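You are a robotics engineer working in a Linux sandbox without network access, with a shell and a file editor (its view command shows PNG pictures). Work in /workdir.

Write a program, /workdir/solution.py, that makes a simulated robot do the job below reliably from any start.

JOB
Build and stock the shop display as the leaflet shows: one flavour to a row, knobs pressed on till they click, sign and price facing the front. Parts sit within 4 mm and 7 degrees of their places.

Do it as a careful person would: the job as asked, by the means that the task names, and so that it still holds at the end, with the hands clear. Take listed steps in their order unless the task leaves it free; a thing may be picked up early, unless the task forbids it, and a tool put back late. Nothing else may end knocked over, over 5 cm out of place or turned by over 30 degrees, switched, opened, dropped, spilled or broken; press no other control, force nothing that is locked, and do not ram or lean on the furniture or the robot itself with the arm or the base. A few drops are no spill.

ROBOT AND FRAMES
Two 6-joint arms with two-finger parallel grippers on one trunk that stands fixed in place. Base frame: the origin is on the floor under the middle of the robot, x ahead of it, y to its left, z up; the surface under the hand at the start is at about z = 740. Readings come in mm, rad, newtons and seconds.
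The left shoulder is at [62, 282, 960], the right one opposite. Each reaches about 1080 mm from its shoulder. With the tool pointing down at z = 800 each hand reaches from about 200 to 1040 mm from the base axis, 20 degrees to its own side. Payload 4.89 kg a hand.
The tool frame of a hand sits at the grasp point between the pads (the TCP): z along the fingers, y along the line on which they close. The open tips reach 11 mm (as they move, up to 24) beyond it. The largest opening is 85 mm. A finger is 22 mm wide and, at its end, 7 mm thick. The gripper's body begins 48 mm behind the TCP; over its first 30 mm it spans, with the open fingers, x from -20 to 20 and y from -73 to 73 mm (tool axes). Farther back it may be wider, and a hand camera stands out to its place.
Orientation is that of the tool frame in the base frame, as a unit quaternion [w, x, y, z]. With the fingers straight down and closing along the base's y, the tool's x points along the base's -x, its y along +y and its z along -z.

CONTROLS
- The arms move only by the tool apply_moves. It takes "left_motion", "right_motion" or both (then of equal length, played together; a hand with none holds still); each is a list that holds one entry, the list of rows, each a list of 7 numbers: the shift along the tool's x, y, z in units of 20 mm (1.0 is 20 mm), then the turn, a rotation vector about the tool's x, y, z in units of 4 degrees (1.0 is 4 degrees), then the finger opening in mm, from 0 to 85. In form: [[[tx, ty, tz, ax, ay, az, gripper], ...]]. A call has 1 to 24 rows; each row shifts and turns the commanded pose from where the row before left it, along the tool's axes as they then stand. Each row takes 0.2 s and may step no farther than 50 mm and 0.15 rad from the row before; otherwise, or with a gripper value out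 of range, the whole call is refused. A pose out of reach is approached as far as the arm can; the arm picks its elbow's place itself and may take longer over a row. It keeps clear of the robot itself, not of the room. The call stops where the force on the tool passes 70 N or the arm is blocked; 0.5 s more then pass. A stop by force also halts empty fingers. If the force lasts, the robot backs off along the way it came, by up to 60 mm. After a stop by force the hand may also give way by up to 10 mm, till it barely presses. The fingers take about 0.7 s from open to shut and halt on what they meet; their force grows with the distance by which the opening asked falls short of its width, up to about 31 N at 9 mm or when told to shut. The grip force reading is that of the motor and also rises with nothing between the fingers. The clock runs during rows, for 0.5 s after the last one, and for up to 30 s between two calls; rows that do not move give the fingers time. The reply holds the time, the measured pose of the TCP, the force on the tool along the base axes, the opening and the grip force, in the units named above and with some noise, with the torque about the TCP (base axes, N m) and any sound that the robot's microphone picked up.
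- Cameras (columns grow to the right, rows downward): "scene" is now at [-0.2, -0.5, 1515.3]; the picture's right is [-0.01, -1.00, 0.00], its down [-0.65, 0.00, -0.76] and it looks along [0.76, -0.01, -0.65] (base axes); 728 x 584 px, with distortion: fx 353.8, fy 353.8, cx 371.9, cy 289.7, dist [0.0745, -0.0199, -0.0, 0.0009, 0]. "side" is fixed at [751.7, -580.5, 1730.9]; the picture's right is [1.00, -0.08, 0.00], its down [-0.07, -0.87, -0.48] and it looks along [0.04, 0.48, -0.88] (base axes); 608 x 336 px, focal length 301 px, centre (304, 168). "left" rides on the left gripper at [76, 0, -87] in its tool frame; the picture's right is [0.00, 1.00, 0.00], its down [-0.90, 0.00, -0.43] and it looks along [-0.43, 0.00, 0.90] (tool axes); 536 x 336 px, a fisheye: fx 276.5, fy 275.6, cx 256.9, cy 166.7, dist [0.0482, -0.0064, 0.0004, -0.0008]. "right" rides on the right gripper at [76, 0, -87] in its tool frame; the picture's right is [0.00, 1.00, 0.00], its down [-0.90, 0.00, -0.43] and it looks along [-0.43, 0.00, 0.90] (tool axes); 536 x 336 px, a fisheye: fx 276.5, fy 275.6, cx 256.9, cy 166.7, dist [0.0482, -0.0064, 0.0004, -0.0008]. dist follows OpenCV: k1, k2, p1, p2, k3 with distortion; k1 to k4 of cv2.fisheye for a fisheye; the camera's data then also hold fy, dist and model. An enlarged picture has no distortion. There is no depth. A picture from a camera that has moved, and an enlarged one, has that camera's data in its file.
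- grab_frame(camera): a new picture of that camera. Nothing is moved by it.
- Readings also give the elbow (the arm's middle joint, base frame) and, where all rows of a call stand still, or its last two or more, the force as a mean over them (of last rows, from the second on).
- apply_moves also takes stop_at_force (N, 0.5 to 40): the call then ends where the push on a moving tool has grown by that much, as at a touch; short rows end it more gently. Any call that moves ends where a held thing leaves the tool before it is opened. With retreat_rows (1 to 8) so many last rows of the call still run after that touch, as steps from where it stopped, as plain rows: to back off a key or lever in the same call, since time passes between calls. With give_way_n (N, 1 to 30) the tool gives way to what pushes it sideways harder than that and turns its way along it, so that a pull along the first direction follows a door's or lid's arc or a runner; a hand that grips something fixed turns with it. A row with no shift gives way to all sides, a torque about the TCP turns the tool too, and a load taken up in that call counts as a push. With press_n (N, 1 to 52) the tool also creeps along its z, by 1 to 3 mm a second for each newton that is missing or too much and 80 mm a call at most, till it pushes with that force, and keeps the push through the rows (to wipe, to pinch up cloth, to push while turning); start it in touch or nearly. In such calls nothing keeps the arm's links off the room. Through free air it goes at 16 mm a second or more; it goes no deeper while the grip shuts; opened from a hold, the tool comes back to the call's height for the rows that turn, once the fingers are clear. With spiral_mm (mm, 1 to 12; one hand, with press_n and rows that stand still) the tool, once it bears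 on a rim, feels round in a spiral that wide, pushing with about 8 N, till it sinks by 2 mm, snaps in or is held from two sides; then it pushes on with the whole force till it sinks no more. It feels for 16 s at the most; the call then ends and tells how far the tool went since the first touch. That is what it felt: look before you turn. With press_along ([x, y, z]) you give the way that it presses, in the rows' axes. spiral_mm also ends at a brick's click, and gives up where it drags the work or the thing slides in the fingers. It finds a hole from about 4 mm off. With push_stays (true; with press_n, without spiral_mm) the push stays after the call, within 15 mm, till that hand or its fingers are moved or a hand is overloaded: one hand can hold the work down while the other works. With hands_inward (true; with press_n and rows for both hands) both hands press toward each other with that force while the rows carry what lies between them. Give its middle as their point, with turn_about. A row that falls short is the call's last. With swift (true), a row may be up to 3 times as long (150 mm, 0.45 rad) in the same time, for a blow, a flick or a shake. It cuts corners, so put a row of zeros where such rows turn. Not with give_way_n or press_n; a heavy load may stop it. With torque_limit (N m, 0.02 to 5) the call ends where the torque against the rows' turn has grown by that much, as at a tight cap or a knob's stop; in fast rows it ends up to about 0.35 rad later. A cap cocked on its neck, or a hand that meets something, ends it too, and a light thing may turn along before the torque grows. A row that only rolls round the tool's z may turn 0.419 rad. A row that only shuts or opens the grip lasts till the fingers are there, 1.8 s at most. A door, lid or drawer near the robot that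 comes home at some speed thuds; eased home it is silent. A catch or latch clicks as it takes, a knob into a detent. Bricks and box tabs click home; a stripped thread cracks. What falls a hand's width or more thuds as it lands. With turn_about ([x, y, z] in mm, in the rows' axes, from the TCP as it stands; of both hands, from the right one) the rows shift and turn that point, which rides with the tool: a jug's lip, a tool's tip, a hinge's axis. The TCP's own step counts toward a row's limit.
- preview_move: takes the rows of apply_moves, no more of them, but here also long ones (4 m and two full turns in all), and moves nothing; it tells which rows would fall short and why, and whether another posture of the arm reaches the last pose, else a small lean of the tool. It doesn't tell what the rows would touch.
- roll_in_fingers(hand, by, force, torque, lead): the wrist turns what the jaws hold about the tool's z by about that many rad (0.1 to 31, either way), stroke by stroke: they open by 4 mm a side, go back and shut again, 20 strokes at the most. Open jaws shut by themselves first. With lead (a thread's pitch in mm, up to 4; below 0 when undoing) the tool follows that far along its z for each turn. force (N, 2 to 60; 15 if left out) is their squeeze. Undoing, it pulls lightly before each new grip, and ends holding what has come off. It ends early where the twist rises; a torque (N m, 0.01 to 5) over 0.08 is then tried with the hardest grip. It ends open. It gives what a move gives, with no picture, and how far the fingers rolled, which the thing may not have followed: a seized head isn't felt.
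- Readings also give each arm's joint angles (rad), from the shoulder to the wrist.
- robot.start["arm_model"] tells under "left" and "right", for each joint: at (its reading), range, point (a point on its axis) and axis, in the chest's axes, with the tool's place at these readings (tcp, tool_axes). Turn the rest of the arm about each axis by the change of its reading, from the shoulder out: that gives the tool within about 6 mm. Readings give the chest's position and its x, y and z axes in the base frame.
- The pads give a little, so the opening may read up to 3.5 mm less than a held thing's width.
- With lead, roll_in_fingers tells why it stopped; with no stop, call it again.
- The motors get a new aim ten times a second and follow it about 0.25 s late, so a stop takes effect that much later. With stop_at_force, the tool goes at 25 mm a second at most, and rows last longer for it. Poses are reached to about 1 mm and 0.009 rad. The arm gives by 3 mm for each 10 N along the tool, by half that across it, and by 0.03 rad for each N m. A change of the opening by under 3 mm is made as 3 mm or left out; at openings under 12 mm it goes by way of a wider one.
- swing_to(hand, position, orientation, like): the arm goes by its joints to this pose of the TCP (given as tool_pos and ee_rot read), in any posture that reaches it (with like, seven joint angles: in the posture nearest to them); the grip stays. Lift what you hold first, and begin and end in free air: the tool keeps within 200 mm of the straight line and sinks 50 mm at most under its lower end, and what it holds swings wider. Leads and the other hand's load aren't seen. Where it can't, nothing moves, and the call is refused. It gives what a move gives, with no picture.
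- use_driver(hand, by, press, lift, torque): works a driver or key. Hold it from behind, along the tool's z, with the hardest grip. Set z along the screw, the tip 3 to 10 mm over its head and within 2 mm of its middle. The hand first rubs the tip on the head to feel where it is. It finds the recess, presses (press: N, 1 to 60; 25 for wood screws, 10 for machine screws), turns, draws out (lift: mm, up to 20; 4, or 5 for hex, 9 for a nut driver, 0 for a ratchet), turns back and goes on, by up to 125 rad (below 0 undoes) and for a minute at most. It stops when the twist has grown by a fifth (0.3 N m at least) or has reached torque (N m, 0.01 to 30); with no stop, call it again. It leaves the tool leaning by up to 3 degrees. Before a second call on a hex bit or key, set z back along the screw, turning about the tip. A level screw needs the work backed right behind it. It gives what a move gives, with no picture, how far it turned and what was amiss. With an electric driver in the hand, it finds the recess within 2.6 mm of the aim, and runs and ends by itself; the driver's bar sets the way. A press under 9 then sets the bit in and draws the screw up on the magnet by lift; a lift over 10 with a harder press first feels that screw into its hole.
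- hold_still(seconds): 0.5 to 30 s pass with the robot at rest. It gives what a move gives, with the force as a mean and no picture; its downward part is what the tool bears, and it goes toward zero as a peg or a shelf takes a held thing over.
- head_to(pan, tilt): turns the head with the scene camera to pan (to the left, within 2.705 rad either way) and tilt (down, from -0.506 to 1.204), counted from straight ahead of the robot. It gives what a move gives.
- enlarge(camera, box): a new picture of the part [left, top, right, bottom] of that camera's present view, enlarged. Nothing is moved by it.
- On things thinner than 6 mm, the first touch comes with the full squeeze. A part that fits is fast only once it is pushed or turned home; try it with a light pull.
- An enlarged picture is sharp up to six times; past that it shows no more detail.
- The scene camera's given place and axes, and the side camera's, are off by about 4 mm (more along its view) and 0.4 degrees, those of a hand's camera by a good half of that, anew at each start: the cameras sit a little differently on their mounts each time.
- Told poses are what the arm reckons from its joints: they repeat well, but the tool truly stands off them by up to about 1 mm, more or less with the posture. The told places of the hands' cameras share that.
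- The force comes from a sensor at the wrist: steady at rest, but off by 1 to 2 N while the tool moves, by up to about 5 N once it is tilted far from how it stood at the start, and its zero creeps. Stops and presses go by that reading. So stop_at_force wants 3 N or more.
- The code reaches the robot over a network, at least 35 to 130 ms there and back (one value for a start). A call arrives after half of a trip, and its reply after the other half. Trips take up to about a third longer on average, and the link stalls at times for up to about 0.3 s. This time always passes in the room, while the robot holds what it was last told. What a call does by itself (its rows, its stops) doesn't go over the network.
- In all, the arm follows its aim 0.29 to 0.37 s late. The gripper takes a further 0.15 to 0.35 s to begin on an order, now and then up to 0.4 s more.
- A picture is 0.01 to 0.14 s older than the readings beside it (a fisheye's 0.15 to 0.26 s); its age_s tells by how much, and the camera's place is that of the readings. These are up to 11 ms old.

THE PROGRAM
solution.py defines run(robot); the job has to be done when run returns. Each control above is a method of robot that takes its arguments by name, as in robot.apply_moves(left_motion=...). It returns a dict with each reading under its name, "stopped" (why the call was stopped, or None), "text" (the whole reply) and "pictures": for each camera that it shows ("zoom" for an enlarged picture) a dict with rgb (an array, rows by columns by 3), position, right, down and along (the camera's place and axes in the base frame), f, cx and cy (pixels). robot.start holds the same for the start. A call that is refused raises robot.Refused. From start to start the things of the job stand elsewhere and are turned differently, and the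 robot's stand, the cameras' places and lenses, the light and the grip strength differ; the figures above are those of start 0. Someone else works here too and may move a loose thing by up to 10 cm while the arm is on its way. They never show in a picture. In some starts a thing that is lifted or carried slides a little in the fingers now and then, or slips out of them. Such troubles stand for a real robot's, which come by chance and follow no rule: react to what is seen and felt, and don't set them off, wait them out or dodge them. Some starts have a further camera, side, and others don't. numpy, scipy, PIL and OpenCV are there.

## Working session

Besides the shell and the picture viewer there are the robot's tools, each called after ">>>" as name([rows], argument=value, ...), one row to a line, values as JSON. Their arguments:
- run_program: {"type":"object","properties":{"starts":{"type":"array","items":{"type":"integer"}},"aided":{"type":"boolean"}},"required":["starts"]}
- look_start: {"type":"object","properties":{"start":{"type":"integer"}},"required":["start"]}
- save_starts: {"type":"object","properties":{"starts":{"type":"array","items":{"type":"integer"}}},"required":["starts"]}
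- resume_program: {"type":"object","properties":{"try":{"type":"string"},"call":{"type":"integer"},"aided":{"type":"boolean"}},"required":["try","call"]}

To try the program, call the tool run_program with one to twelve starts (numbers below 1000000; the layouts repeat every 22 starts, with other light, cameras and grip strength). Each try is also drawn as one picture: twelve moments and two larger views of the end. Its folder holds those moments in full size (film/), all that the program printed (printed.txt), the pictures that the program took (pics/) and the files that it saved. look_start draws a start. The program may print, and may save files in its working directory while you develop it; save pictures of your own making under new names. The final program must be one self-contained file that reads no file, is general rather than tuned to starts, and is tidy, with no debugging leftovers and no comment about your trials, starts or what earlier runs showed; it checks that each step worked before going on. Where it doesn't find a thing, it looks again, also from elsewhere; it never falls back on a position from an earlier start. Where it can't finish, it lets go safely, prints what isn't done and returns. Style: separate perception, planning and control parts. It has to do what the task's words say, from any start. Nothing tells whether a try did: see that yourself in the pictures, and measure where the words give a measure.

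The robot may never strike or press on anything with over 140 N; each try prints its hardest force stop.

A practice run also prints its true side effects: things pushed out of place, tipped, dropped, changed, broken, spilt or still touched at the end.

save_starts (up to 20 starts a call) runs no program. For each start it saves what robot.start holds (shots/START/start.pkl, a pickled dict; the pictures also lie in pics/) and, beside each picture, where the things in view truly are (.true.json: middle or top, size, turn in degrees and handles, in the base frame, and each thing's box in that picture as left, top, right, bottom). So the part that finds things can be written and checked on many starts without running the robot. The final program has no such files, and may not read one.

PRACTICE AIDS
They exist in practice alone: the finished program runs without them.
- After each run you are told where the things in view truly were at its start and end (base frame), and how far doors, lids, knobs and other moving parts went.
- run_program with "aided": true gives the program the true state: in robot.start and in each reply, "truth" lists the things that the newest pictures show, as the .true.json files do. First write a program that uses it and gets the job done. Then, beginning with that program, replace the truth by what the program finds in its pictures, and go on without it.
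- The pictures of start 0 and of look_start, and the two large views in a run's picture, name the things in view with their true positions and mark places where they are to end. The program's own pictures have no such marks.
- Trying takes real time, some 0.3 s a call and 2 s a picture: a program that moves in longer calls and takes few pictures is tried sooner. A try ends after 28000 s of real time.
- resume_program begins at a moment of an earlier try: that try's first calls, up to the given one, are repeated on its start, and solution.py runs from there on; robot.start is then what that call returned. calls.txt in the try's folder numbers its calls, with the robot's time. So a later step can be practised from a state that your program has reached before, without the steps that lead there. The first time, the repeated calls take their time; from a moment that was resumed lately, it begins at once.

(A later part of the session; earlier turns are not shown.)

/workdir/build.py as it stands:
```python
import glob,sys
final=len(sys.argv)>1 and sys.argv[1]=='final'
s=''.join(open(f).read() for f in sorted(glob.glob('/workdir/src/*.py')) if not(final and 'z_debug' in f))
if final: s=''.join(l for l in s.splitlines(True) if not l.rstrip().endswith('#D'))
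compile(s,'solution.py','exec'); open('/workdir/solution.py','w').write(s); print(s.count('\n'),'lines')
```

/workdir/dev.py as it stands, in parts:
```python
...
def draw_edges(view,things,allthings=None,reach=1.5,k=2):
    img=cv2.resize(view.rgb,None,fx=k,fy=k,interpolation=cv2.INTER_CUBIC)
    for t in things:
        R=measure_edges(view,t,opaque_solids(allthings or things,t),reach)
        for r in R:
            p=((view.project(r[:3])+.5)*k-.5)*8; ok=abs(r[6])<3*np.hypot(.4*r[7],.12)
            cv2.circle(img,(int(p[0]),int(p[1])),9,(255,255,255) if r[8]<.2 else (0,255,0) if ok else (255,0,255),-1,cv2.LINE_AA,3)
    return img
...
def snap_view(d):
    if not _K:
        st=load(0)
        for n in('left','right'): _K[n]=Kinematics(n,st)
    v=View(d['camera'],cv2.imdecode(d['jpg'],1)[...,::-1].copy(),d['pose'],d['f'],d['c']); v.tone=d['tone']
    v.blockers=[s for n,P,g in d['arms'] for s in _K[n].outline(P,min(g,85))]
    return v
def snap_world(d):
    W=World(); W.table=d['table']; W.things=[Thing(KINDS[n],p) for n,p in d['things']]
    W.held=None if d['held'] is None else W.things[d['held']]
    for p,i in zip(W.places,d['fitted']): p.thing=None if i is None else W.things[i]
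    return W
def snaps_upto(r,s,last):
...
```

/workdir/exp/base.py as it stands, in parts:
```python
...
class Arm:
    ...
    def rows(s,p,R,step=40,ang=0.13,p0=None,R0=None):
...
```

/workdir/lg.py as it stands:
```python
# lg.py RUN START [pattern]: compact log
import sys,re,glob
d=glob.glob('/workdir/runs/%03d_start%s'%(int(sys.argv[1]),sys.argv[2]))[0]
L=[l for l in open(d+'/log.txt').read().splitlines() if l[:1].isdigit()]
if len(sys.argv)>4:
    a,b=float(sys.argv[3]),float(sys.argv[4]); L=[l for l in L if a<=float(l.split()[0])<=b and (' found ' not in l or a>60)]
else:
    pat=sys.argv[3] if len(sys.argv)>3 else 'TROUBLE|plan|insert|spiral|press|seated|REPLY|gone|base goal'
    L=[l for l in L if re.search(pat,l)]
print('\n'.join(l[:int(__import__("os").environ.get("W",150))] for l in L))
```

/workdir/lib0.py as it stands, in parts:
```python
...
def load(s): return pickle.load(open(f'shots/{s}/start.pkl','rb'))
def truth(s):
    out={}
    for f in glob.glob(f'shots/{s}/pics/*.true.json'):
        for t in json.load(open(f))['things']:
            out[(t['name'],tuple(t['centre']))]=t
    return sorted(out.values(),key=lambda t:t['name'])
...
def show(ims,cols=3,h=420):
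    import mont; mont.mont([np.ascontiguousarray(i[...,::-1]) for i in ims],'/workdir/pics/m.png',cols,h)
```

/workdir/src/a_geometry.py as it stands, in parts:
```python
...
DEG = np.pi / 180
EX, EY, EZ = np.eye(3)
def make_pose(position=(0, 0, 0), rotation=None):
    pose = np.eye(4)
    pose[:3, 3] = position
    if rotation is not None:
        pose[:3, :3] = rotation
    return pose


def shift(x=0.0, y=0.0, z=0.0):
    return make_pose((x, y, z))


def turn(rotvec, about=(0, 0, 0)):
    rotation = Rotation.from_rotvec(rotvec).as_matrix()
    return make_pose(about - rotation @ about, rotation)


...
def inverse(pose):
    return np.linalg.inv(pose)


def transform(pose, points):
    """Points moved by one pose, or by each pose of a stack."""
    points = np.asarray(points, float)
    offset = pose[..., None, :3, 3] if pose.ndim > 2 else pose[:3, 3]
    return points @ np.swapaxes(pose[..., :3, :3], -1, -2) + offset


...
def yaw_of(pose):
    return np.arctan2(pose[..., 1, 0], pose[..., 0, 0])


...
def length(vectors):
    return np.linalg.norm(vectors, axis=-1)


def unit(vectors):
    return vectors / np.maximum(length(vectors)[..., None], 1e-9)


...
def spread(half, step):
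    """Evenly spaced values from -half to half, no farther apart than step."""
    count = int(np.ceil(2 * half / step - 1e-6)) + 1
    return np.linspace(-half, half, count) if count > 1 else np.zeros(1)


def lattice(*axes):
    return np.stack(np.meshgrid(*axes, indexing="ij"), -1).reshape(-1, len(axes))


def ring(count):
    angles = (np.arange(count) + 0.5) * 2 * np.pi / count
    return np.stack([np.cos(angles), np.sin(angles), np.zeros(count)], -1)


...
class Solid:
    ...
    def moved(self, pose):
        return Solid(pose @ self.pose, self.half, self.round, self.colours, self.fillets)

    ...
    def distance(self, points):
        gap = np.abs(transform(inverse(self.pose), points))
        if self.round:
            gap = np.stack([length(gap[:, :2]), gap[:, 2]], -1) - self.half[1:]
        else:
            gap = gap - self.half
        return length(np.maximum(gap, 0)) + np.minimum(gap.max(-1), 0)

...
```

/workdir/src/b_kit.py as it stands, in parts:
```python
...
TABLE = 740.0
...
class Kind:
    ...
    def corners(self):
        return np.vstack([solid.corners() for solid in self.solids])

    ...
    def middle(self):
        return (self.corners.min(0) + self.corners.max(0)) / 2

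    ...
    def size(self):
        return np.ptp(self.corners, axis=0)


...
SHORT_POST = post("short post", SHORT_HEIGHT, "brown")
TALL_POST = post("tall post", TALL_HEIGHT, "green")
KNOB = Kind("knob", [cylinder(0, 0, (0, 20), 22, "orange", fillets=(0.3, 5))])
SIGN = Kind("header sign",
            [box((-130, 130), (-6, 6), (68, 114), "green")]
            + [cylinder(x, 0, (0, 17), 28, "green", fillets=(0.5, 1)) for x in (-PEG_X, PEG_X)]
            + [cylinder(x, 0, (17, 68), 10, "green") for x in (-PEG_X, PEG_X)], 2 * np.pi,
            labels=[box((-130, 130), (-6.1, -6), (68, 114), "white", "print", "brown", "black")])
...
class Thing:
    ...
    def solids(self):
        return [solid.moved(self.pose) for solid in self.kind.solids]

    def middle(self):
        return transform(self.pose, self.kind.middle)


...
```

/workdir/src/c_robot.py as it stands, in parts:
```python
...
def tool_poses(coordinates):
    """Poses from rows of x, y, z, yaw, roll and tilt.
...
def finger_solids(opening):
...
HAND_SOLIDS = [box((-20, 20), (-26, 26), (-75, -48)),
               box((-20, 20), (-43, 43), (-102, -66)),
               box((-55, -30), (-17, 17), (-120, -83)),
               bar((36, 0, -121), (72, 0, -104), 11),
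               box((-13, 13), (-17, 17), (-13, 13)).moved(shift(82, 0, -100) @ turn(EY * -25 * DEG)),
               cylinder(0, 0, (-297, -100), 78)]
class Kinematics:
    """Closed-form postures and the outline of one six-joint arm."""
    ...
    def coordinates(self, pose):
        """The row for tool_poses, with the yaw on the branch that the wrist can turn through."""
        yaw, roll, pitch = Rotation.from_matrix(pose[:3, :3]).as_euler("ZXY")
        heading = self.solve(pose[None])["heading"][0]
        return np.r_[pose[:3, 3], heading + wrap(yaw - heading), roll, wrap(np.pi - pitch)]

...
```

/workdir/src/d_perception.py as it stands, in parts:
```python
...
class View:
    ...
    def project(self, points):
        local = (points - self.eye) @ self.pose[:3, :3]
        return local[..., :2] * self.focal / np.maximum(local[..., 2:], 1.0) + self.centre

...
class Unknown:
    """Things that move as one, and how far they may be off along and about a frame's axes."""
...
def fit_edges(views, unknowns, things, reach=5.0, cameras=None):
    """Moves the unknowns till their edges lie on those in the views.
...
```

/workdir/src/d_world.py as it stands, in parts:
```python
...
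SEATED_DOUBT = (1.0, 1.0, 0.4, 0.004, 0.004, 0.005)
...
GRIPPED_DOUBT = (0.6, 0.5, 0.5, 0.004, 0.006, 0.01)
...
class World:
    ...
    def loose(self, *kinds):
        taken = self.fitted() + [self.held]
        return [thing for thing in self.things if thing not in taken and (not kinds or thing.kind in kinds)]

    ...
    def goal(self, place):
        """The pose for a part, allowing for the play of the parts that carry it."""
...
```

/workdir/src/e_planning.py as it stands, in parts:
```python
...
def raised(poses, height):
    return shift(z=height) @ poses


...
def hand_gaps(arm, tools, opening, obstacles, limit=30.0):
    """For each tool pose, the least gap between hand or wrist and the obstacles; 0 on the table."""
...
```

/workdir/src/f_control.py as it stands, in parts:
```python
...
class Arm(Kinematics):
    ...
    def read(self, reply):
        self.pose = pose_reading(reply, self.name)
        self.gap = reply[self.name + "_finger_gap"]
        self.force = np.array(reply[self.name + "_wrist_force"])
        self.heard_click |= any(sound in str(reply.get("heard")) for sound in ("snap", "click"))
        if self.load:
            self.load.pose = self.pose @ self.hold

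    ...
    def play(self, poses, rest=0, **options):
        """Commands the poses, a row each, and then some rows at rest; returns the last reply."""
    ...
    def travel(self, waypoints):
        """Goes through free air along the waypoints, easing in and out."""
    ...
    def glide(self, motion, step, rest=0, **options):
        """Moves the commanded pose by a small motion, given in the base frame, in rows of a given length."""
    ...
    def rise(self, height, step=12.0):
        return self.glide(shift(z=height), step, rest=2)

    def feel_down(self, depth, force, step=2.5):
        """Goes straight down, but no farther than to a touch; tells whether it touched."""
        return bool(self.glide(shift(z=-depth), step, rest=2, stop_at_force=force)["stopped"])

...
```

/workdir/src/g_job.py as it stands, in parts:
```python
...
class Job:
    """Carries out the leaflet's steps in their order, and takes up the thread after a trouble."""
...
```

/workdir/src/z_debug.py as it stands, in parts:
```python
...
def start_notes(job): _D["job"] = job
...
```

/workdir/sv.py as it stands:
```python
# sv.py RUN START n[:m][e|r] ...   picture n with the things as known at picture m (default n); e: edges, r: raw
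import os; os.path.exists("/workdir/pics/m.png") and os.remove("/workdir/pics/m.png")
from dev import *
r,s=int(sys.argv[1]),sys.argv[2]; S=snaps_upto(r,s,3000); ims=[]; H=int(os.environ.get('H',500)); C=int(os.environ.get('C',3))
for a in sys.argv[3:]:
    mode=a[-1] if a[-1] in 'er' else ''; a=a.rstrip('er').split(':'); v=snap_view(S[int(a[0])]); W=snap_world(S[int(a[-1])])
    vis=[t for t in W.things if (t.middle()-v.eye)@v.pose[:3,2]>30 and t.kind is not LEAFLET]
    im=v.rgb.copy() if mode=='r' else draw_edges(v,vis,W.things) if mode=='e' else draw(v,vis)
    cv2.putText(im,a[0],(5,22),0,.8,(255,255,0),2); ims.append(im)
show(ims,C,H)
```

```bash
cd /workdir && python3 - <<'E'
import re,glob,collections
for d in ['014_start0','015_start0','015_start2','015_start3','015_start1']:
    L=open('runs/'+d+'/log.txt').read().splitlines()[:3000]
    held=False; rows=[]; first=True
    for l in L:
        if ' gripped ' in l: held=True
        if ' pic ' in l: first=True
        m=re.match(r'(\d+)\s+fit (.*?) (\d\.\d\d) (\d+) (\[.*\])',l)
        if m:
            if first: rows.append([m[1],m[2],[]]); first=False
            rows[-1][2].append((float(m[3]),int(m[4]),m[5]))
    print(d,len(rows))
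    for t,k,f in rows:
        if f[0][0]<0.8 and float(t)<1400: print('  ',t,k,' | '.join('%.2f/%d z%s'%(a,c,v.strip('[]').split()[2]) for a,c,v in f[:7]))
E
```

```text
014_start0 59
   104 knob 0.74/61 z0.1 | 0.70/61 z-0.1 | 0.74/62 z-0.3 | 0.73/62 z0.3 | 0.74/61 z-0.6
   135 knob 0.67/64 z0.2 | 0.67/64 z0.1 | 0.69/64 z-0.0 | 0.66/64 z0.6 | 0.69/64 z-0.6 | 0.56/82 z4.1
   296 short post 0.77/116 z-0.1 | 0.81/119 z-2.6 | 0.76/116 z0.0 | 0.80/119 z-2.5
   303 short post 0.77/116 z-0.0 | 0.76/119 z-2.3 | 0.78/116 z-0.1 | 0.76/119 z-2.2
   315 short post 0.79/169 z-0.1 | 0.79/169 z-0.7 | 0.80/169 z-0.5 | 0.82/169 z-0.1
   436 knob 0.61/61 z0.1 | 0.62/61 z0.1 | 0.59/61 z0.0 | 0.61/61 z0.5 | 0.62/61 z-1.1 | 0.66/59 z3.0 | 0.61/62 z-2.3
   444 knob 0.63/62 z0.0 | 0.63/62 z-0.4 | 0.65/62 z-0.1 | 0.65/62 z-0.0 | 0.64/61 z0.0 | 0.57/60 z0.5 | 0.67/63 z-2.3
   451 knob 0.57/60 z0.1 | 0.57/61 z0.0 | 0.57/60 z0.2 | 0.57/60 z0.5 | 0.57/61 z0.0 | 0.62/61 z1.2 | 0.56/62 z-2.3
   486 knob 0.60/62 z0.1 | 0.60/62 z0.1 | 0.59/61 z0.2 | 0.63/62 z0.5 | 0.61/61 z-0.6 | 0.63/60 z3.2 | 0.62/63 z-2.0
   492 knob 0.50/62 z0.1 | 0.50/62 z0.1 | 0.50/62 z-0.2 | 0.50/62 z0.8 | 0.56/63 z-1.3 | 0.46/80 z1.7 | 0.58/64 z-3.3
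   498 knob 0.52/61 z-0.0 | 0.54/61 z-0.3 | 0.54/61 z-0.2 | 0.54/61 z0.1 | 0.58/62 z-1.8 | 0.15/67 z2.5 | 0.62/63 z-3.9
015_start0 39
   108 knob 0.77/65 z-0.0 | 0.78/65 z-0.5 | 0.77/65 z-0.7 | 0.78/65 z-0.1
   138 knob 0.66/62 z0.0 | 0.65/62 z-0.2 | 0.66/62 z-0.5 | 0.69/61 z0.2 | 0.65/62 z-0.4 | 0.30/56 z1.6
   240 tall post 0.71/97 z0.5 | 0.71/97 z0.9 | 0.53/105 z-3.1 | 0.71/97 z0.9 | 0.70/97 z1.1
   246 tall post 0.71/97 z0.5 | 0.75/97 z0.6 | 0.57/106 z-3.6 | 0.72/97 z0.8 | 0.72/97 z0.9
   254 tall post 0.79/136 z-0.2 | 0.89/118 z-4.5 | 0.86/118 z-3.9
   282 tall post 0.65/97 z0.5 | 0.66/98 z-0.7 | 0.56/107 z-5.0 | 0.67/98 z0.6 | 0.68/99 z1.9 | 0.75/95 z0.7 | 0.69/99 z1.9
   288 tall post 0.72/99 z0.6 | 0.73/99 z-1.0 | 0.50/105 z-6.6 | 0.74/99 z-0.1 | 0.71/97 z1.5
   293 tall post 0.75/87 z0.6 | 0.70/94 z0.6 | 0.49/107 z-6.1 | 0.72/98 z1.1 | 0.72/97 z1.9
   302 tall post 0.61/100 z0.5 | 0.70/100 z-0.2 | 0.45/108 z-7.0 | 0.63/100 z0.8 | 0.66/103 z2.3 | 0.66/99 z2.4 | 0.67/99 z2.3
   310 tall post 0.68/100 z0.4 | 0.72/98 z1.2 | 0.53/106 z-4.5 | 0.70/98 z1.7 | 0.64/97 z1.5 | 0.67/97 z1.6
   315 tall post 0.68/94 z0.4 | 0.66/97 z1.6 | 0.51/106 z-3.5 | 0.66/97 z1.9 | 0.68/99 z2.4 | 0.69/99 z2.4
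   362 tall post 0.75/96 z-0.3 | 0.82/93 z-1.3 | 0.66/102 z-2.7 | 0.81/96 z-1.2
   405 tall post 0.71/98 z0.6 | 0.70/99 z1.1 | 0.55/105 z-4.8 | 0.72/103 z2.0 | 0.72/102 z2.9
   415 tall post 0.73/77 z0.8 | 0.74/92 z0.4 | 0.42/90 z-5.6 | 0.72/96 z0.5 | 0.77/104 z3.0
   421 tall post 0.61/97 z0.5 | 0.72/98 z0.0 | 0.50/107 z-5.1 | 0.73/98 z0.9 | 0.76/101 z2.5 | 0.70/98 z1.6
   426 tall post 0.79/98 z0.3 | 0.78/99 z1.6 | 0.60/105 z-2.6 | 0.77/103 z1.7
   432 tall post 0.78/98 z0.1 | 0.75/103 z1.9 | 0.61/105 z-3.8 | 0.73/101 z2.1
   441 tall post 0.78/98 z0.1 | 0.79/98 z0.4 | 0.56/107 z-4.2 | 0.82/99 z1.0
   492 tall post 0.74/76 z-0.2 | 0.78/78 z-1.1 | 0.52/87 z-3.7 | 0.77/78 z-1.0 | 0.77/78 z-1.3
   496 tall post 0.78/97 z-0.3 | 0.80/93 z-1.1 | 0.55/89 z-5.2 | 0.82/95 z-1.1
   504 tall post 0.79/136 z-0.1 | 0.91/116 z-5.0 | 0.89/118 z-4.3
   534 tall post 0.67/100 z0.4 | 0.65/100 z-0.4 | 0.54/107 z-5.5 | 0.68/99 z-0.0 | 0.75/101 z1.9 | 0.66/94 z-0.2
   544 tall post 0.77/77 z0.8 | 0.77/82 z1.9 | 0.48/87 z-4.6 | 0.76/83 z2.0
   553 tall post 0.78/97 z0.6 | 0.77/102 z1.3 | 0.54/104 z-5.7 | 0.77/102 z1.9
   561 tall post 0.68/97 z0.4 | 0.72/97 z-0.1 | 0.50/106 z-5.0 | 0.70/97 z0.6 | 0.75/102 z2.2 | 0.71/102 z2.0
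   569 tall post 0.69/78 z0.6 | 0.76/97 z0.5 | 0.49/89 z-5.7 | 0.74/97 z0.6 | 0.74/104 z2.3
   574 tall post 0.73/98 z0.3 | 0.72/103 z1.6 | 0.48/107 z-3.1 | 0.74/103 z1.8 | 0.74/104 z2.3
   625 tall post 0.74/74 z0.3 | 0.76/74 z-0.3 | 0.52/81 z-1.9 | 0.73/74 z-0.1 | 0.73/74 z-0.8
015_start2 91
   274 tall post 0.79/92 z1.4 | 0.87/87 z2.7 | 0.52/90 z-4.1
   319 tall post 0.78/92 z0.9 | 0.83/96 z2.3 | 0.56/86 z-2.1 | 0.84/94 z2.4
   529 short post 0.79/115 z-1.1 | 0.81/115 z-2.0 | 0.71/114 z1.0 | 0.81/115 z-2.0
   571 short post 0.69/136 z-0.3 | 0.70/135 z-2.4 | 0.70/134 z-2.8 | 0.69/133 z-1.4 | 0.69/135 z-2.3 | 0.43/131 z-14.2
   581 short post 0.69/136 z-0.2 | 0.70/135 z-0.9 | 0.70/135 z-1.5 | 0.69/135 z-1.4 | 0.69/134 z-0.7 | 0.47/123 z-9.1
   592 short post 0.49/151 z-0.0 | 0.54/153 z-1.5 | 0.49/151 z0.8 | 0.47/152 z4.4 | 0.49/171 z-1.3 | 0.51/171 z-0.5 | 0.59/172 z-0.5
   714 knob 0.74/65 z0.2 | 0.74/65 z0.2 | 0.75/64 z0.3 | 0.73/64 z0.5 | 0.74/66 z-1.3
   720 knob 0.71/63 z0.3 | 0.71/63 z0.6 | 0.70/63 z0.8 | 0.70/63 z0.9 | 0.72/64 z-0.5
   887 yellow tub 0.37/208 z-1.5 | 0.93/204 z-7.8
   1174 price block 0.77/57 z0.3 | 0.83/72 z3.6 | 0.72/64 z-3.8 | 0.83/72 z3.9
   1176 price block 0.76/72 z-0.2 | 0.77/74 z-1.0 | 0.82/74 z-1.1 | 0.80/74 z-0.6
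   1182 price block 0.53/73 z-0.3 | 0.59/59 z-0.4 | 0.62/63 z-2.0 | 0.57/69 z0.1 | 0.58/50 z-1.2 | 0.57/49 z-1.6 | 0.56/52 z-1.0
   1190 price block 0.53/74 z-0.4 | 0.55/65 z-1.2 | 0.52/64 z-2.0 | 0.58/66 z-0.5 | 0.58/50 z-1.7 | 0.56/48 z-1.9 | 0.52/52 z-1.4
   1197 price block 0.51/74 z-0.4 | 0.56/61 z-1.2 | 0.58/65 z-2.5 | 0.55/67 z-0.7 | 0.57/51 z-1.4 | 0.58/48 z-1.8 | 0.63/46 z-1.6
   1206 price block 0.56/86 z-0.3 | 0.59/61 z-0.6 | 0.58/57 z-0.9 | 0.56/68 z-0.1 | 0.61/49 z-1.4 | 0.66/47 z-1.8 | 0.61/51 z-0.8
   1290 header sign 0.61/424 z-0.1 | 0.54/435 z-2.9 | 0.42/443 z-12.8 | 0.94/423 z-0.0
   1340 tall post 0.73/48 z-0.1 | 0.30/37 z-2.4 | 0.54/24 z3.0 | 0.72/47 z1.1 | 0.69/48 z-1.1 | 0.70/30 z-0.1 | 0.53/30 z-2.4
015_start3 3
   155 knob 0.58/65 z-0.1 | 0.58/65 z-0.5 | 0.58/65 z-0.7 | 0.58/65 z-0.1 | 0.58/65 z-0.7 | 0.59/63 z2.8 | 0.57/65 z-1.8
015_start1 281
   295 short post 0.77/118 z0.2 | 0.78/119 z-0.3 | 0.59/115 z3.7 | 0.77/119 z-0.5
   423 knob 0.76/66 z-0.1 | 0.76/66 z-0.5 | 0.77/66 z-0.7 | 0.76/66 z-0.1
   428 knob 0.79/67 z-0.1 | 0.79/67 z-0.7 | 0.79/67 z-0.8 | 0.79/67 z-0.3
```

```bash
cd /workdir && python3 lg.py 15 0 238 255 | grep pic; python3 lg.py 14 0 484 499 | grep pic; python3 lg.py 15 2 570 593 | grep pic
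```

```text
240 pic 116 left
246 pic 121 left
254 pic 125 left
486 pic 265 right
492 pic 269 right
498 pic 274 right
571 pic 322 right
581 pic 330 right
592 pic 337 right
```

```bash
cd /workdir && cat > /tmp/c.py <<'E'
from dev import *
ims=[]
def held(r,s,n,kind,m=None,half=None):
    S=snaps_upto(r,s,n+12)
    m=m or n
    v=snap_view(S[n]); W=snap_world(S[m]); t=min((t for t in W.things if t.kind is kind),key=lambda t:length(t.middle()-v.eye))
    if W.held is t:
        tool=[P for nm,P,g in S[n]['arms'] if nm==v.camera][0]
        closing = unit(tool[:3, 1] * (1, 1, 0))
        frame = make_pose(transform(tool, EZ * 14), np.c_[np.cross(closing, EZ), closing, EZ])
        u=Unknown([t],frame,GRIPPED_DOUBT)
    else:
        pl=min(W.places,key=lambda p:length((W.goal(p)-t.pose)[:3,3])); t.pose=W.goal(pl); u=Unknown([t],t.pose,SEATED_DOUBT)
    fit_edges([v],[u],W.things,2.0); print(n,u.agreement,u.count)
    k=4;e=draw_edges(v,[t],W.things,0.7,k); p=(v.project(t.middle())*k).astype(int); r=int(k*(half or .6*kind.size.max())*v.focal/length(t.middle()-v.eye))
    ims.append(np.clip(e[max(p[1]-r,0):p[1]+r,max(p[0]-r,0):p[0]+r]*1.6,0,255).astype(np.uint8))
held(15,0,121,TALL_POST); held(15,0,125,TALL_POST); held(14,0,269,KNOB,half=18); held(15,2,330,SHORT_POST); held(15,2,337,SHORT_POST); held(14,0,274,KNOB,half=18)
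show(ims,3,530)
E
python3 /tmp/c.py
```

```text
121 0.7010309278350515 97
125 0.7352941176470589 136
269 0.5 62
330 0.6911764705882353 136
337 0.48344370860927155 151
274 0.4918032786885246 61
```

View /workdir/pics/m.png

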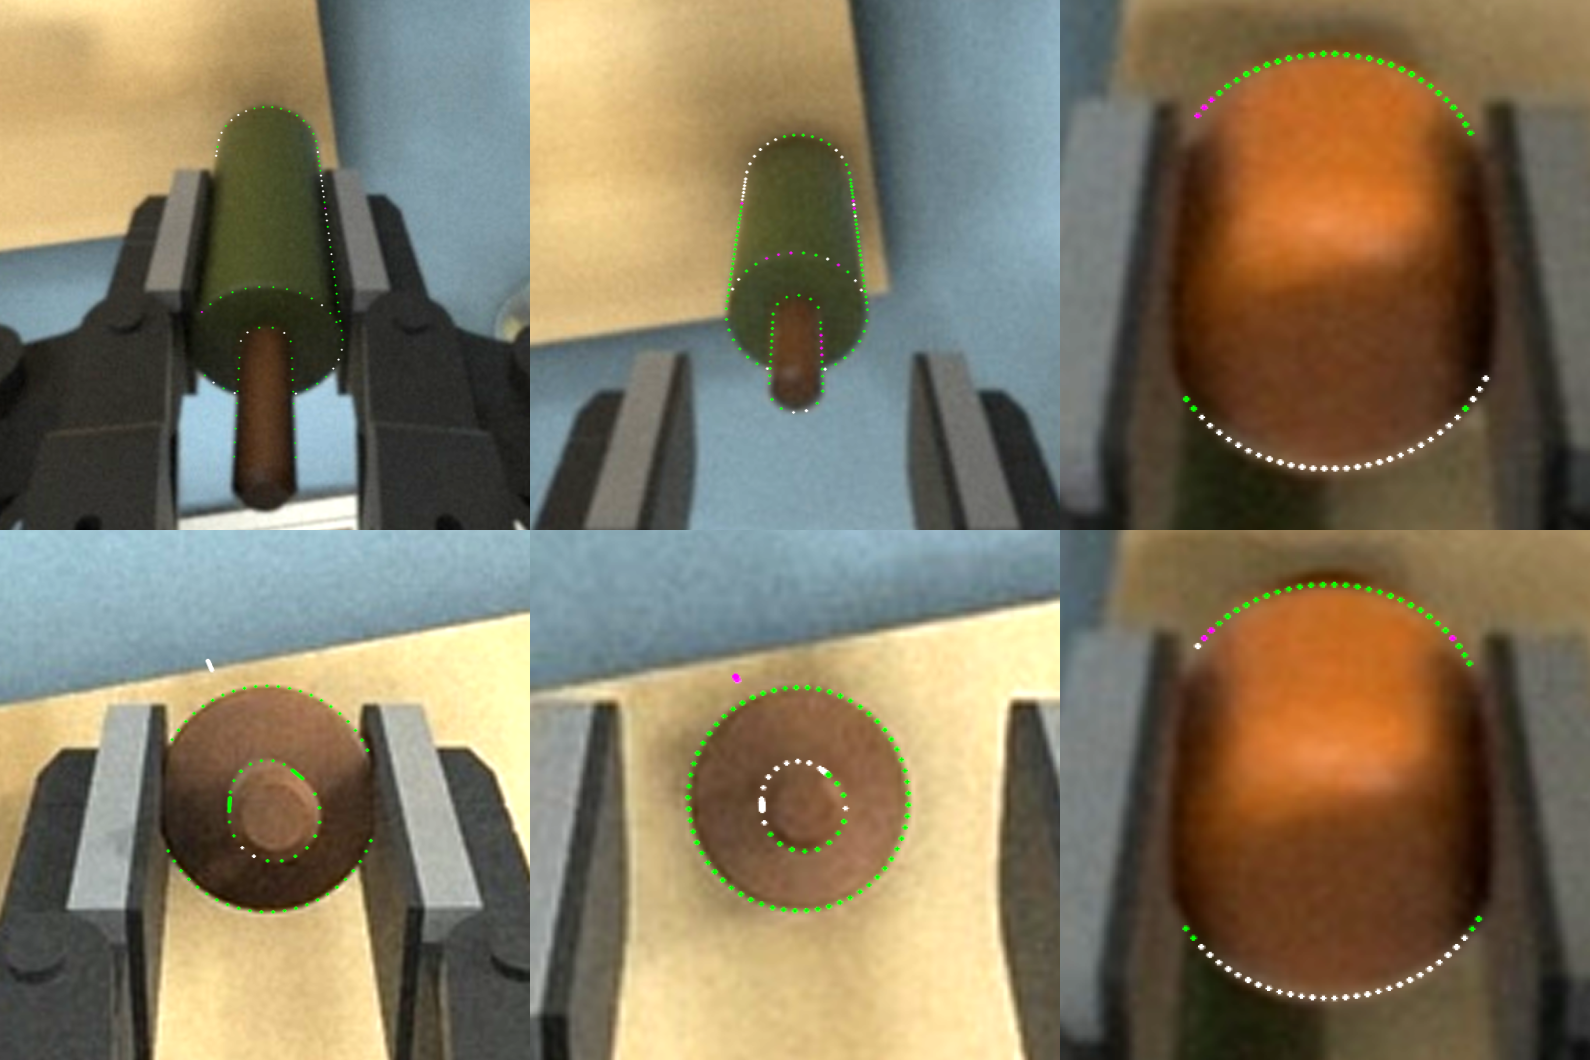

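```bash
cd /workdir && W=140 python3 lg.py 15 1 140 330 | grep -v "fit \|settle" | head -50; awk '{t=$2+0} t>260 && t<300' runs/015_start1/moves.txt | cut -c1-170 | head -30
```

```text
142 pic 62 right
142 display [0.4 -0.6 0.0] 0.90 306
142 plan left tall post True right 1.25 [19.6 0.0 8.0]
146 pic 64 right
150 pic 66 right
154 gripped tall post 23.20 [1.0 0.4 0.3]
156 REPLY stopped in row 8 (right hand): the held thing left the tool; the commanded pose is now the measured one {}
156 TROUBLE the tall post slipped in the fingers
164 pic 74 scene
164 pic 75 scene
164 pic 76 scene
164 gone knob [909.6 -401.9] -0.21 1.00
164 found tall post [840.2 -366.8 740.0] 1.00 0.86 1.00 0.96
164 found tall post [830.0 -362.6 751.6] 0.00 0.88 1.00 0.75
164 found tall post [814.0 -356.0 823.0] -1.00 0.47 1.00 0.77
164 found knob [910.5 -401.2 740.0] 1.00 0.38 0.40 0.60
164 found knob [913.5 -391.5 750.6] -0.00 0.65 0.76 0.57
164 found knob [906.8 -398.6 760.0] -1.00 0.34 0.40 0.55
164 plan left tall post True right 1.25 [19.6 0.0 8.0]
172 pic 78 right
178 pic 81 right
181 gripped tall post 23.20 [0.2 0.1 0.3]
187 pic 86 right
187 display [0.0 -0.9 -0.0] 1.00 115
191 pic 89 right
191 display [0.2 0.4 0.0] 1.00 84
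195 insert left tall post False -0.32 [-0.7 0.8 5.7]
200 pic 93 right
200 display [0.0 0.2 -0.0] 0.99 91
200 seated left tall post 0.44 0.10 [0.4 0.1 -0.0]
200 plan right tall post True right 1.10 [-0.4 -0.0 -0.0]
205 pic 95 right
209 pic 97 right
214 gripped tall post 23.20 [0.0 -0.0 0.1]
219 pic 103 right
219 display [-0.8 -0.6 -0.0] 1.00 160
226 pic 108 right
226 display [0.2 0.2 -0.0] 1.00 96
231 insert right tall post False -0.34 [-0.2 0.2 3.9]
236 pic 114 right
236 display [-0.3 -0.0 -0.0] 0.99 139
236 seated right tall post 0.26 0.07 [-0.3 -0.2 -0.1]
236 plan left short post True right 4.15 [19.6 -0.0 23.9]
242 pic 116 right
247 pic 119 right
250 gripped short post 24.00 [-0.5 0.2 0.2]
256 pic 124 right
256 display [0.8 0.2 0.0] 1.00 167
261 pic 127 right
261 display [0.1 0.4 0.0] 0.98 124
#126 260.7 r [777.4 3.5 809.8] [1.1 1.4 0.5] gap 24.0 F [-0.8 0.9 -0.5] T [-0.1, -0.07, -0.09] {'stop_at_force': 8.0}  
#128 264.4 r [777.5 3.5 792.9] [1.2 1.4 3.6] gap 24.0 F [-1.4 0.6 4.8] T [-0.09, -0.06, -0.09] {'stop_at_force': 6.0}  
#129 266.5 r [777.5 3.5 792.9] [1.2 1.4 3.6] gap 30.0 F [-0.8 1.0 0.0] T [-0.12, -0.06, -0.1]   
#130 269.1 r [777.4 3.3 854.9] [1.1 1.2 0.6] gap 30.0 F [-1.0 1.4 -0.1] T [-0.16, -0.1, -0.13]   
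#132 275.6 r [768.8 -685.3 837.1] [0.2 1.2 0.8] gap 35.9 F [0.1 0.5 0.5] T [-0.06, 0.02, -0.01]   
#134 276.9 r [767.0 -687.1 836.7] [0.0 0.6 1.2] gap 35.9 F [-0.2 0.5 0.3] T [-0.06, -0.03, -0.01]   
#135 280.7 r [767.1 -686.8 774.2] [0.1 0.9 1.7] gap 35.9 F [0.0 0.7 0.1] T [-0.08, 0.0, 0.0] {'stop_at_force': 7.0}  
#137 282.0 r [767.1 -686.7 771.2] [-0.2 0.5 1.7] gap 35.9 F [0.4 0.9 -0.4] T [-0.11, 0.05, -0.01]   
#138 283.8 r [767.4 -685.7 771.2] [0.1 1.5 1.7] gap 24.0 F [0.2 0.9 0.0] T [-0.11, 0.02, 0.0]   
#139 286.1 r [767.3 -685.7 836.1] [0.0 1.5 1.6] gap 24.0 F [-0.1 0.3 -0.1] T [-0.03, -0.01, -0.02]   
#140 290.3 r [782.6 -230.0 857.3] [0.9 1.2 1.0] gap 24.0 F [0.1 1.0 0.1] T [-0.13, 0.0, -0.01]   
#142 291.6 r [781.3 -230.7 857.0] [1.1 1.2 0.7] gap 24.0 F [0.3 0.7 -0.2] T [-0.09, 0.04, -0.01]   
#143 294.8 r [781.3 -230.6 807.9] [1.1 1.3 0.8] gap 24.0 F [-0.3 0.3 0.3] T [-0.04, -0.05, 0.0] {'stop_at_force': 8.0}  
#145 296.3 r [781.3 -230.6 808.0] [1.5 1.2 0.7] gap 24.0 F [-0.3 0.3 0.3] T [-0.04, -0.05, 0.01]   
#146 297.4 r [780.5 -230.6 808.9] [1.1 1.1 1.5] gap 24.0 F [0.0 0.1 -0.3] T [-0.02, 0.0, -0.01]   
#147 298.6 r [780.4 -230.6 807.9] [0.8 1.0 1.0] gap 24.0 F [0.4 0.4 -0.1] T [-0.05, 0.06, 0.0]   
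```

```bash
cd /workdir && awk '{t=$2+0} t>238 && t<257' runs/015_start1/moves.txt | cut -c1-170; cat > /tmp/c.py <<'E'
from dev import *
S=snaps_upto(15,1,130)
W=snap_world(S[116]); sign=W.loose(SIGN)[0]; print(sign.pose[:3,3],yaw_of(sign.pose)/DEG)
print([ (t['centre'],t['yaw']) for t in truth(1) if 'sign' in t['name']])
def dense(s):
    h=s.half
    if s.round:
        P=np.vstack([ring(48)*h+EZ*z for z in spread(h[2],2)])
    else:
        P=lattice(*[spread(x,2) for x in h])
    return transform(s.pose,P)
P119=[P for n,P,g in S[119]['arms'] if n=='right'][0]
for dz in (-2,0,10,20,40,65):
    T=raised(P119,dz)
    hs=[s.moved(T) for s in HAND_SOLIDS+finger_solids(36)]
    d=[min(q.distance(dense(s)).min() for q in sign.solids()) for s in hs]
    print(dz,np.round(d,0), hand_gaps(Kinematics('right',load(0)),T[None],36,sign.solids()))
E
python3 /tmp/c.py; H=530 python3 sv.py 15 1 116 119 116r 119r
```

```text
#115 241.6 r [1031.4 -345.4 839.7] [0.4 -0.5 1.0] gap 35.9 F [-0.8 0.1 0.3] T [-0.04, -0.05, 0.01]   
#117 243.0 r [1030.5 -345.6 838.6] [0.5 -0.3 1.0] gap 35.9 F [-1.0 0.1 0.4] T [-0.02, -0.08, 0.02]   
#118 246.7 r [1030.7 -345.7 775.7] [0.7 -0.4 1.1] gap 35.9 F [-0.4 1.0 0.0] T [-0.15, 0.0, -0.05] {'stop_at_force': 7.0}  
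#120 248.1 r [1030.7 -345.8 773.7] [0.2 -0.3 1.1] gap 35.9 F [-1.2 0.6 0.8] T [-0.07, -0.07, 0.0]   
#121 249.8 r [1030.4 -345.9 773.2] [-0.1 -0.4 0.6] gap 24.0 F [-1.5 0.7 0.2] T [-0.11, -0.15, -0.01]   
#122 252.2 r [1030.8 -345.1 838.6] [0.3 0.4 1.0] gap 24.0 F [-0.6 -0.1 -0.4] T [-0.02, -0.05, 0.0]   
#123 256.4 r [777.7 3.6 859.1] [0.8 1.2 0.5] gap 24.0 F [-0.9 1.3 0.0] T [-0.16, -0.08, -0.11]   
[ 957.03491651 -444.73574696  740.08345144] -79.18772363025842
[([956.0, -445.0, 797.0], -79.0)]
-2 [31. 13. 68. 15.  4. 16. 62. 58. 35. 34. 10. 81. 88. 54. 84. 90.] [4.29271195]
0 [31. 13. 69. 15.  4. 17. 61. 57. 35. 34. 10. 82. 89. 54. 85. 90.] [4.29338362]
10 [31. 16. 72. 17.  4. 20. 58. 54. 35. 33. 10. 85. 91. 54. 85. 90.] [4.2967884]
20 [31. 20. 75. 20.  4. 27. 56. 53. 36. 33. 10. 85. 91. 55. 84. 90.] [4.41512263]
40 [36. 27. 85. 32. 14. 43. 56. 53. 40. 33. 19. 85. 91. 60. 84. 90.] [15.49982407]
65 [ 45.  45. 102.  53.  31.  66.  56.  53.  45.  34.  32.  85.  91.  71.
  84.  91.] [30.]
```

View /workdir/pics/m.png

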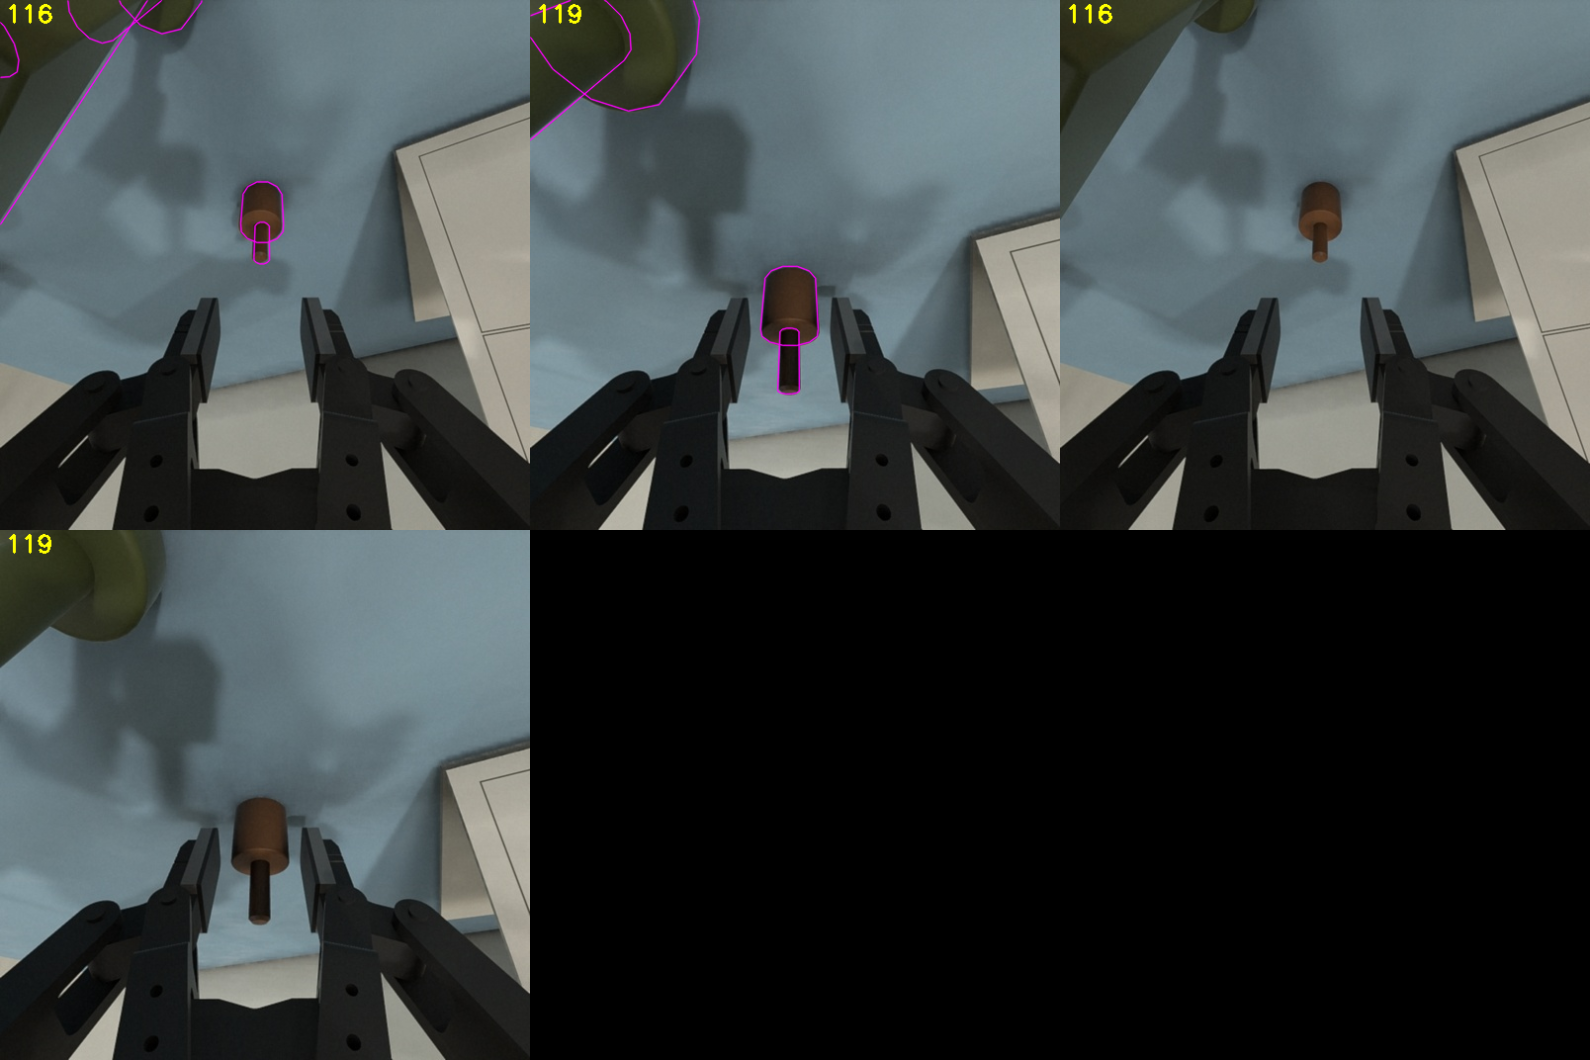

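```bash
cd /workdir && cat exp/hand.py mkexp.py; python3 -c "
from dev import *
for s in (3,):
    for t in truth(s): print(t['name'],t['centre'])
"
```

```text
def run(robot):
    job=Job(robot); start_notes(job); L,R=job.arms
    t=tool_poses([0,0,0,-90*DEG,0,65*DEG]); t[:3,3]=np.array([600,160,1060])-(t@CAMERA_IN_TOOL)[:3,3]
    R.opening=36
    R.travel([R.coordinates(R.command),np.array([600,-200,990,0,0,0])])
    L.travel([L.coordinates(L.command),L.coordinates(t)])
    for yaw in (0,45,90,135,-45,-90):
        R.travel([R.coordinates(R.command),np.array([600,-200,990,yaw*DEG,0,0])]); R.play([],rest=2)
        job.scout.eyes.enlarge('left',(257-115,167-125),(257+115,167+85))
# mkexp.py FILE : solution.py = src + FILE (which defines run)
import sys,subprocess
subprocess.run(['python3','build.py'],stdout=subprocess.DEVNULL)
open('solution.py','a').write('\n\n'+open(sys.argv[1]).read())
cheese stick tub [930.0, 59.0, 766.0]
display base [865.0, -125.0, 756.0]
display shelf [670.0, -530.0, 746.0]
display shelf [775.0, -455.0, 746.0]
header sign [985.0, -492.0, 797.0]
macaroni tub [975.0, 353.0, 766.0]
macaroni tub [1020.0, 230.0, 766.0]
macaroni tub [755.0, 52.0, 766.0]
price block [663.0, -81.0, 756.0]
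short post [913.0, -344.0, 764.0]
short post [815.0, -667.0, 764.0]
spiral cracker tub [735.0, 155.0, 766.0]
spiral cracker tub [920.0, 171.0, 766.0]
spiral cracker tub [746.0, 266.0, 766.0]
tall post [852.0, -392.0, 781.0]
tall post [914.0, -535.0, 781.0]
```

```bash
cd /workdir && python3 - <<'E'
from dev import *
S=snaps_upto(15,3,40); d=S[max(S)]; print(d['table'].round())
for n,p in d['things']: print(n,p[:2,3].round())
E
cat > exp/probe.py <<'E'
def run(robot):
    job=Job(robot); start_notes(job); L,R=job.arms
    L.opening=24
    def lowest(T):
        hs=HAND_SOLIDS+finger_solids(24); z=[s.moved(T).corners()[:,2].min() for s in hs]
        return min(z),int(np.argmin(z))
    def place(tilt,roll):
        T=tool_poses([0,0,0,0,0,tilt*DEG])@turn(EZ*roll*DEG)
        T[:3,3]=np.array([625,420,0])-transform(T,np.array([0,0,-100.]))*(1,1,0)-np.array([1,1,0])*(T[:3,:3]@(EX*82))*(abs(roll)<70)
        T[2,3]+=TABLE-lowest(T)[0]
        return T
    L.travel([L.coordinates(L.command),L.coordinates(raised(place(60,0),80))])
    for tilt,roll in [(56,0),(65,0),(78,0),(90,0),(90,-30),(90,-55),(70,-35),(70,35),(90,30),(90,55),(90,90),(90,135),(90,180)]:
        T=place(tilt,roll)
        up=raised(T,80); L.glide(up@inverse(L.command),30,rest=2)
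        L.glide(shift(z=-50),15,rest=1)
        hit=L.feel_down(45,4,2.0)
        r=L.play([],rest=2)
        z,k=lowest(L.pose)
        print(tilt,roll,hit,'extra %.1f'%(z-TABLE),k,L.force.round(1),r['left_wrist_torque'])
        L.rise(70)
E
python3 mkexp.py exp/probe.py
```

```text
[[ 601.  448.]
 [ 607. -755.]
 [1301. -752.]
 [1295.  451.]]
base [ 865. -126.]
shelf [ 673. -533.]
shelf [ 777. -458.]
leaflet [1123.  -85.]
header sign [ 988. -494.]
yellow tub [646.  64.]
yellow tub [646. 150.]
yellow tub [929.  58.]
red tub [825. 113.]
red tub [972. 352.]
red tub [1018.  229.]
brown tub [735. 154.]
brown tub [744. 264.]
brown tub [918. 170.]
price block [664. -83.]
tall post [ 917. -537.]
tall post [ 853. -393.]
short post [ 915. -346.]
short post [ 819. -670.]
knob [ 674. -258.]
knob [ 642. -133.]
```

>>> run_program(starts=[3])

```text
start 3: the program ran to its end; ended at 179 s after 67 calls; force stops 0; side effects: none; picture: runs/017_start3/film.png
truly, at the start (base frame, mm): display base middle [865.0, -125.0, 756.0], turned 1.0 degrees; short post middle [913.0, -344.0, 764.0], turned -27.0 degrees; short post middle [815.0, -667.0, 764.0], turned -49.0 degrees; display shelf middle [670.0, -530.0, 746.0], turned -97.0 degrees; tall post middle [852.0, -392.0, 781.0], turned 100.0 degrees; tall post middle [914.0, -535.0, 781.0], turned 58.0 degrees; display shelf middle [775.0, -455.0, 746.0], turned -91.0 degrees; header sign middle [985.0, -492.0, 797.0], turned -95.0 degrees; price block middle [663.0, -81.0, 756.0], turned -160.0 degrees; spiral cracker tub middle [735.0, 155.0, 766.0], turned 15.0 degrees; spiral cracker tub middle [920.0, 171.0, 766.0], turned -92.0 degrees; spiral cracker tub middle [746.0, 266.0, 766.0], turned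 102.0 degrees; macaroni tub middle [975.0, 353.0, 766.0], turned -16.0 degrees; macaroni tub middle [1020.0, 230.0, 766.0], turned 24.0 degrees; macaroni tub middle [755.0, 52.0, 766.0], turned -39.0 degrees; cheese stick tub middle [930.0, 59.0, 766.0], turned -59.0 degrees
truly, at the end (base frame, mm): display base middle [865.0, -125.0, 756.0], turned 1.0 degrees; short post middle [913.0, -344.0, 764.0], turned -27.0 degrees; short post middle [815.0, -667.0, 764.0], turned -49.0 degrees; display shelf middle [670.0, -530.0, 746.0], turned -97.0 degrees; tall post middle [852.0, -392.0, 781.0], turned 100.0 degrees; tall post middle [914.0, -535.0, 781.0], turned 58.0 degrees; display shelf middle [775.0, -455.0, 746.0], turned -91.0 degrees; header sign middle [985.0, -492.0, 797.0], turned -95.0 degrees; price block middle [663.0, -81.0, 756.0], turned -160.0 degrees; spiral cracker tub middle [735.0, 155.0, 766.0], turned 15.0 degrees; spiral cracker tub middle [920.0, 171.0, 766.0], turned -92.0 degrees; spiral cracker tub middle [746.0, 266.0, 766.0], turned 102.0 degrees; macaroni tub middle [975.0, 353.0, 766.0], turned -16.0 degrees; macaroni tub middle [1020.0, 230.0, 766.0], turned 24.0 degrees; macaroni tub middle [755.0, 52.0, 766.0], turned -39.0 degrees; cheese stick tub middle [930.0, 59.0, 766.0], turned -59.0 degrees
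56 0 True extra -1.8 4 [ 0.2 -1.1  1.5] [0.09, 0.26, 0.19]
65 0 True extra -1.9 4 [-0.2 -1.1  1.7] [0.07, 0.3, 0.21]
78 0 True extra -2.3 4 [-0.2 -1.2  2.1] [0.05, 0.38, 0.26]
90 0 True extra -2.6 4 [ 0.  -1.3  2.7] [-0.03, 0.38, 0.3]
90 -30 True extra -4.8 4 [-0.2 -1.3  1.7] [0.0, 0.32, 0.3]
90 -55 True extra -5.6 4 [-0.1 -1.4  1.8] [0.0, 0.34, 0.33]
70 -35 True extra -3.8 4 [-0.1 -1.4  1.8] [0.08, 0.31, 0.29]
70 35 True extra -4.1 4 [ 0.  -1.   2.2] [0.06, 0.39, 0.22]
90 30 True extra -4.7 4 [-0.1 -0.8  1.7] [0.0, 0.33, 0.23]
90 55 True extra -5.4 4 [-0.3 -1.2  1.8] [-0.01, 0.34, 0.28]
90 90 True extra -0.5 10 [-0.2 -1.3  2. ] [0.0, 0.35, 0.32]
90 135 True extra -7.0 10 [-0.6 -1.2  2.3] [-0.01, 0.42, 0.31]
90 180 True extra -1.8 2 [-0.2 -1.3  2.3] [0.0, 0.41, 0.31]
```

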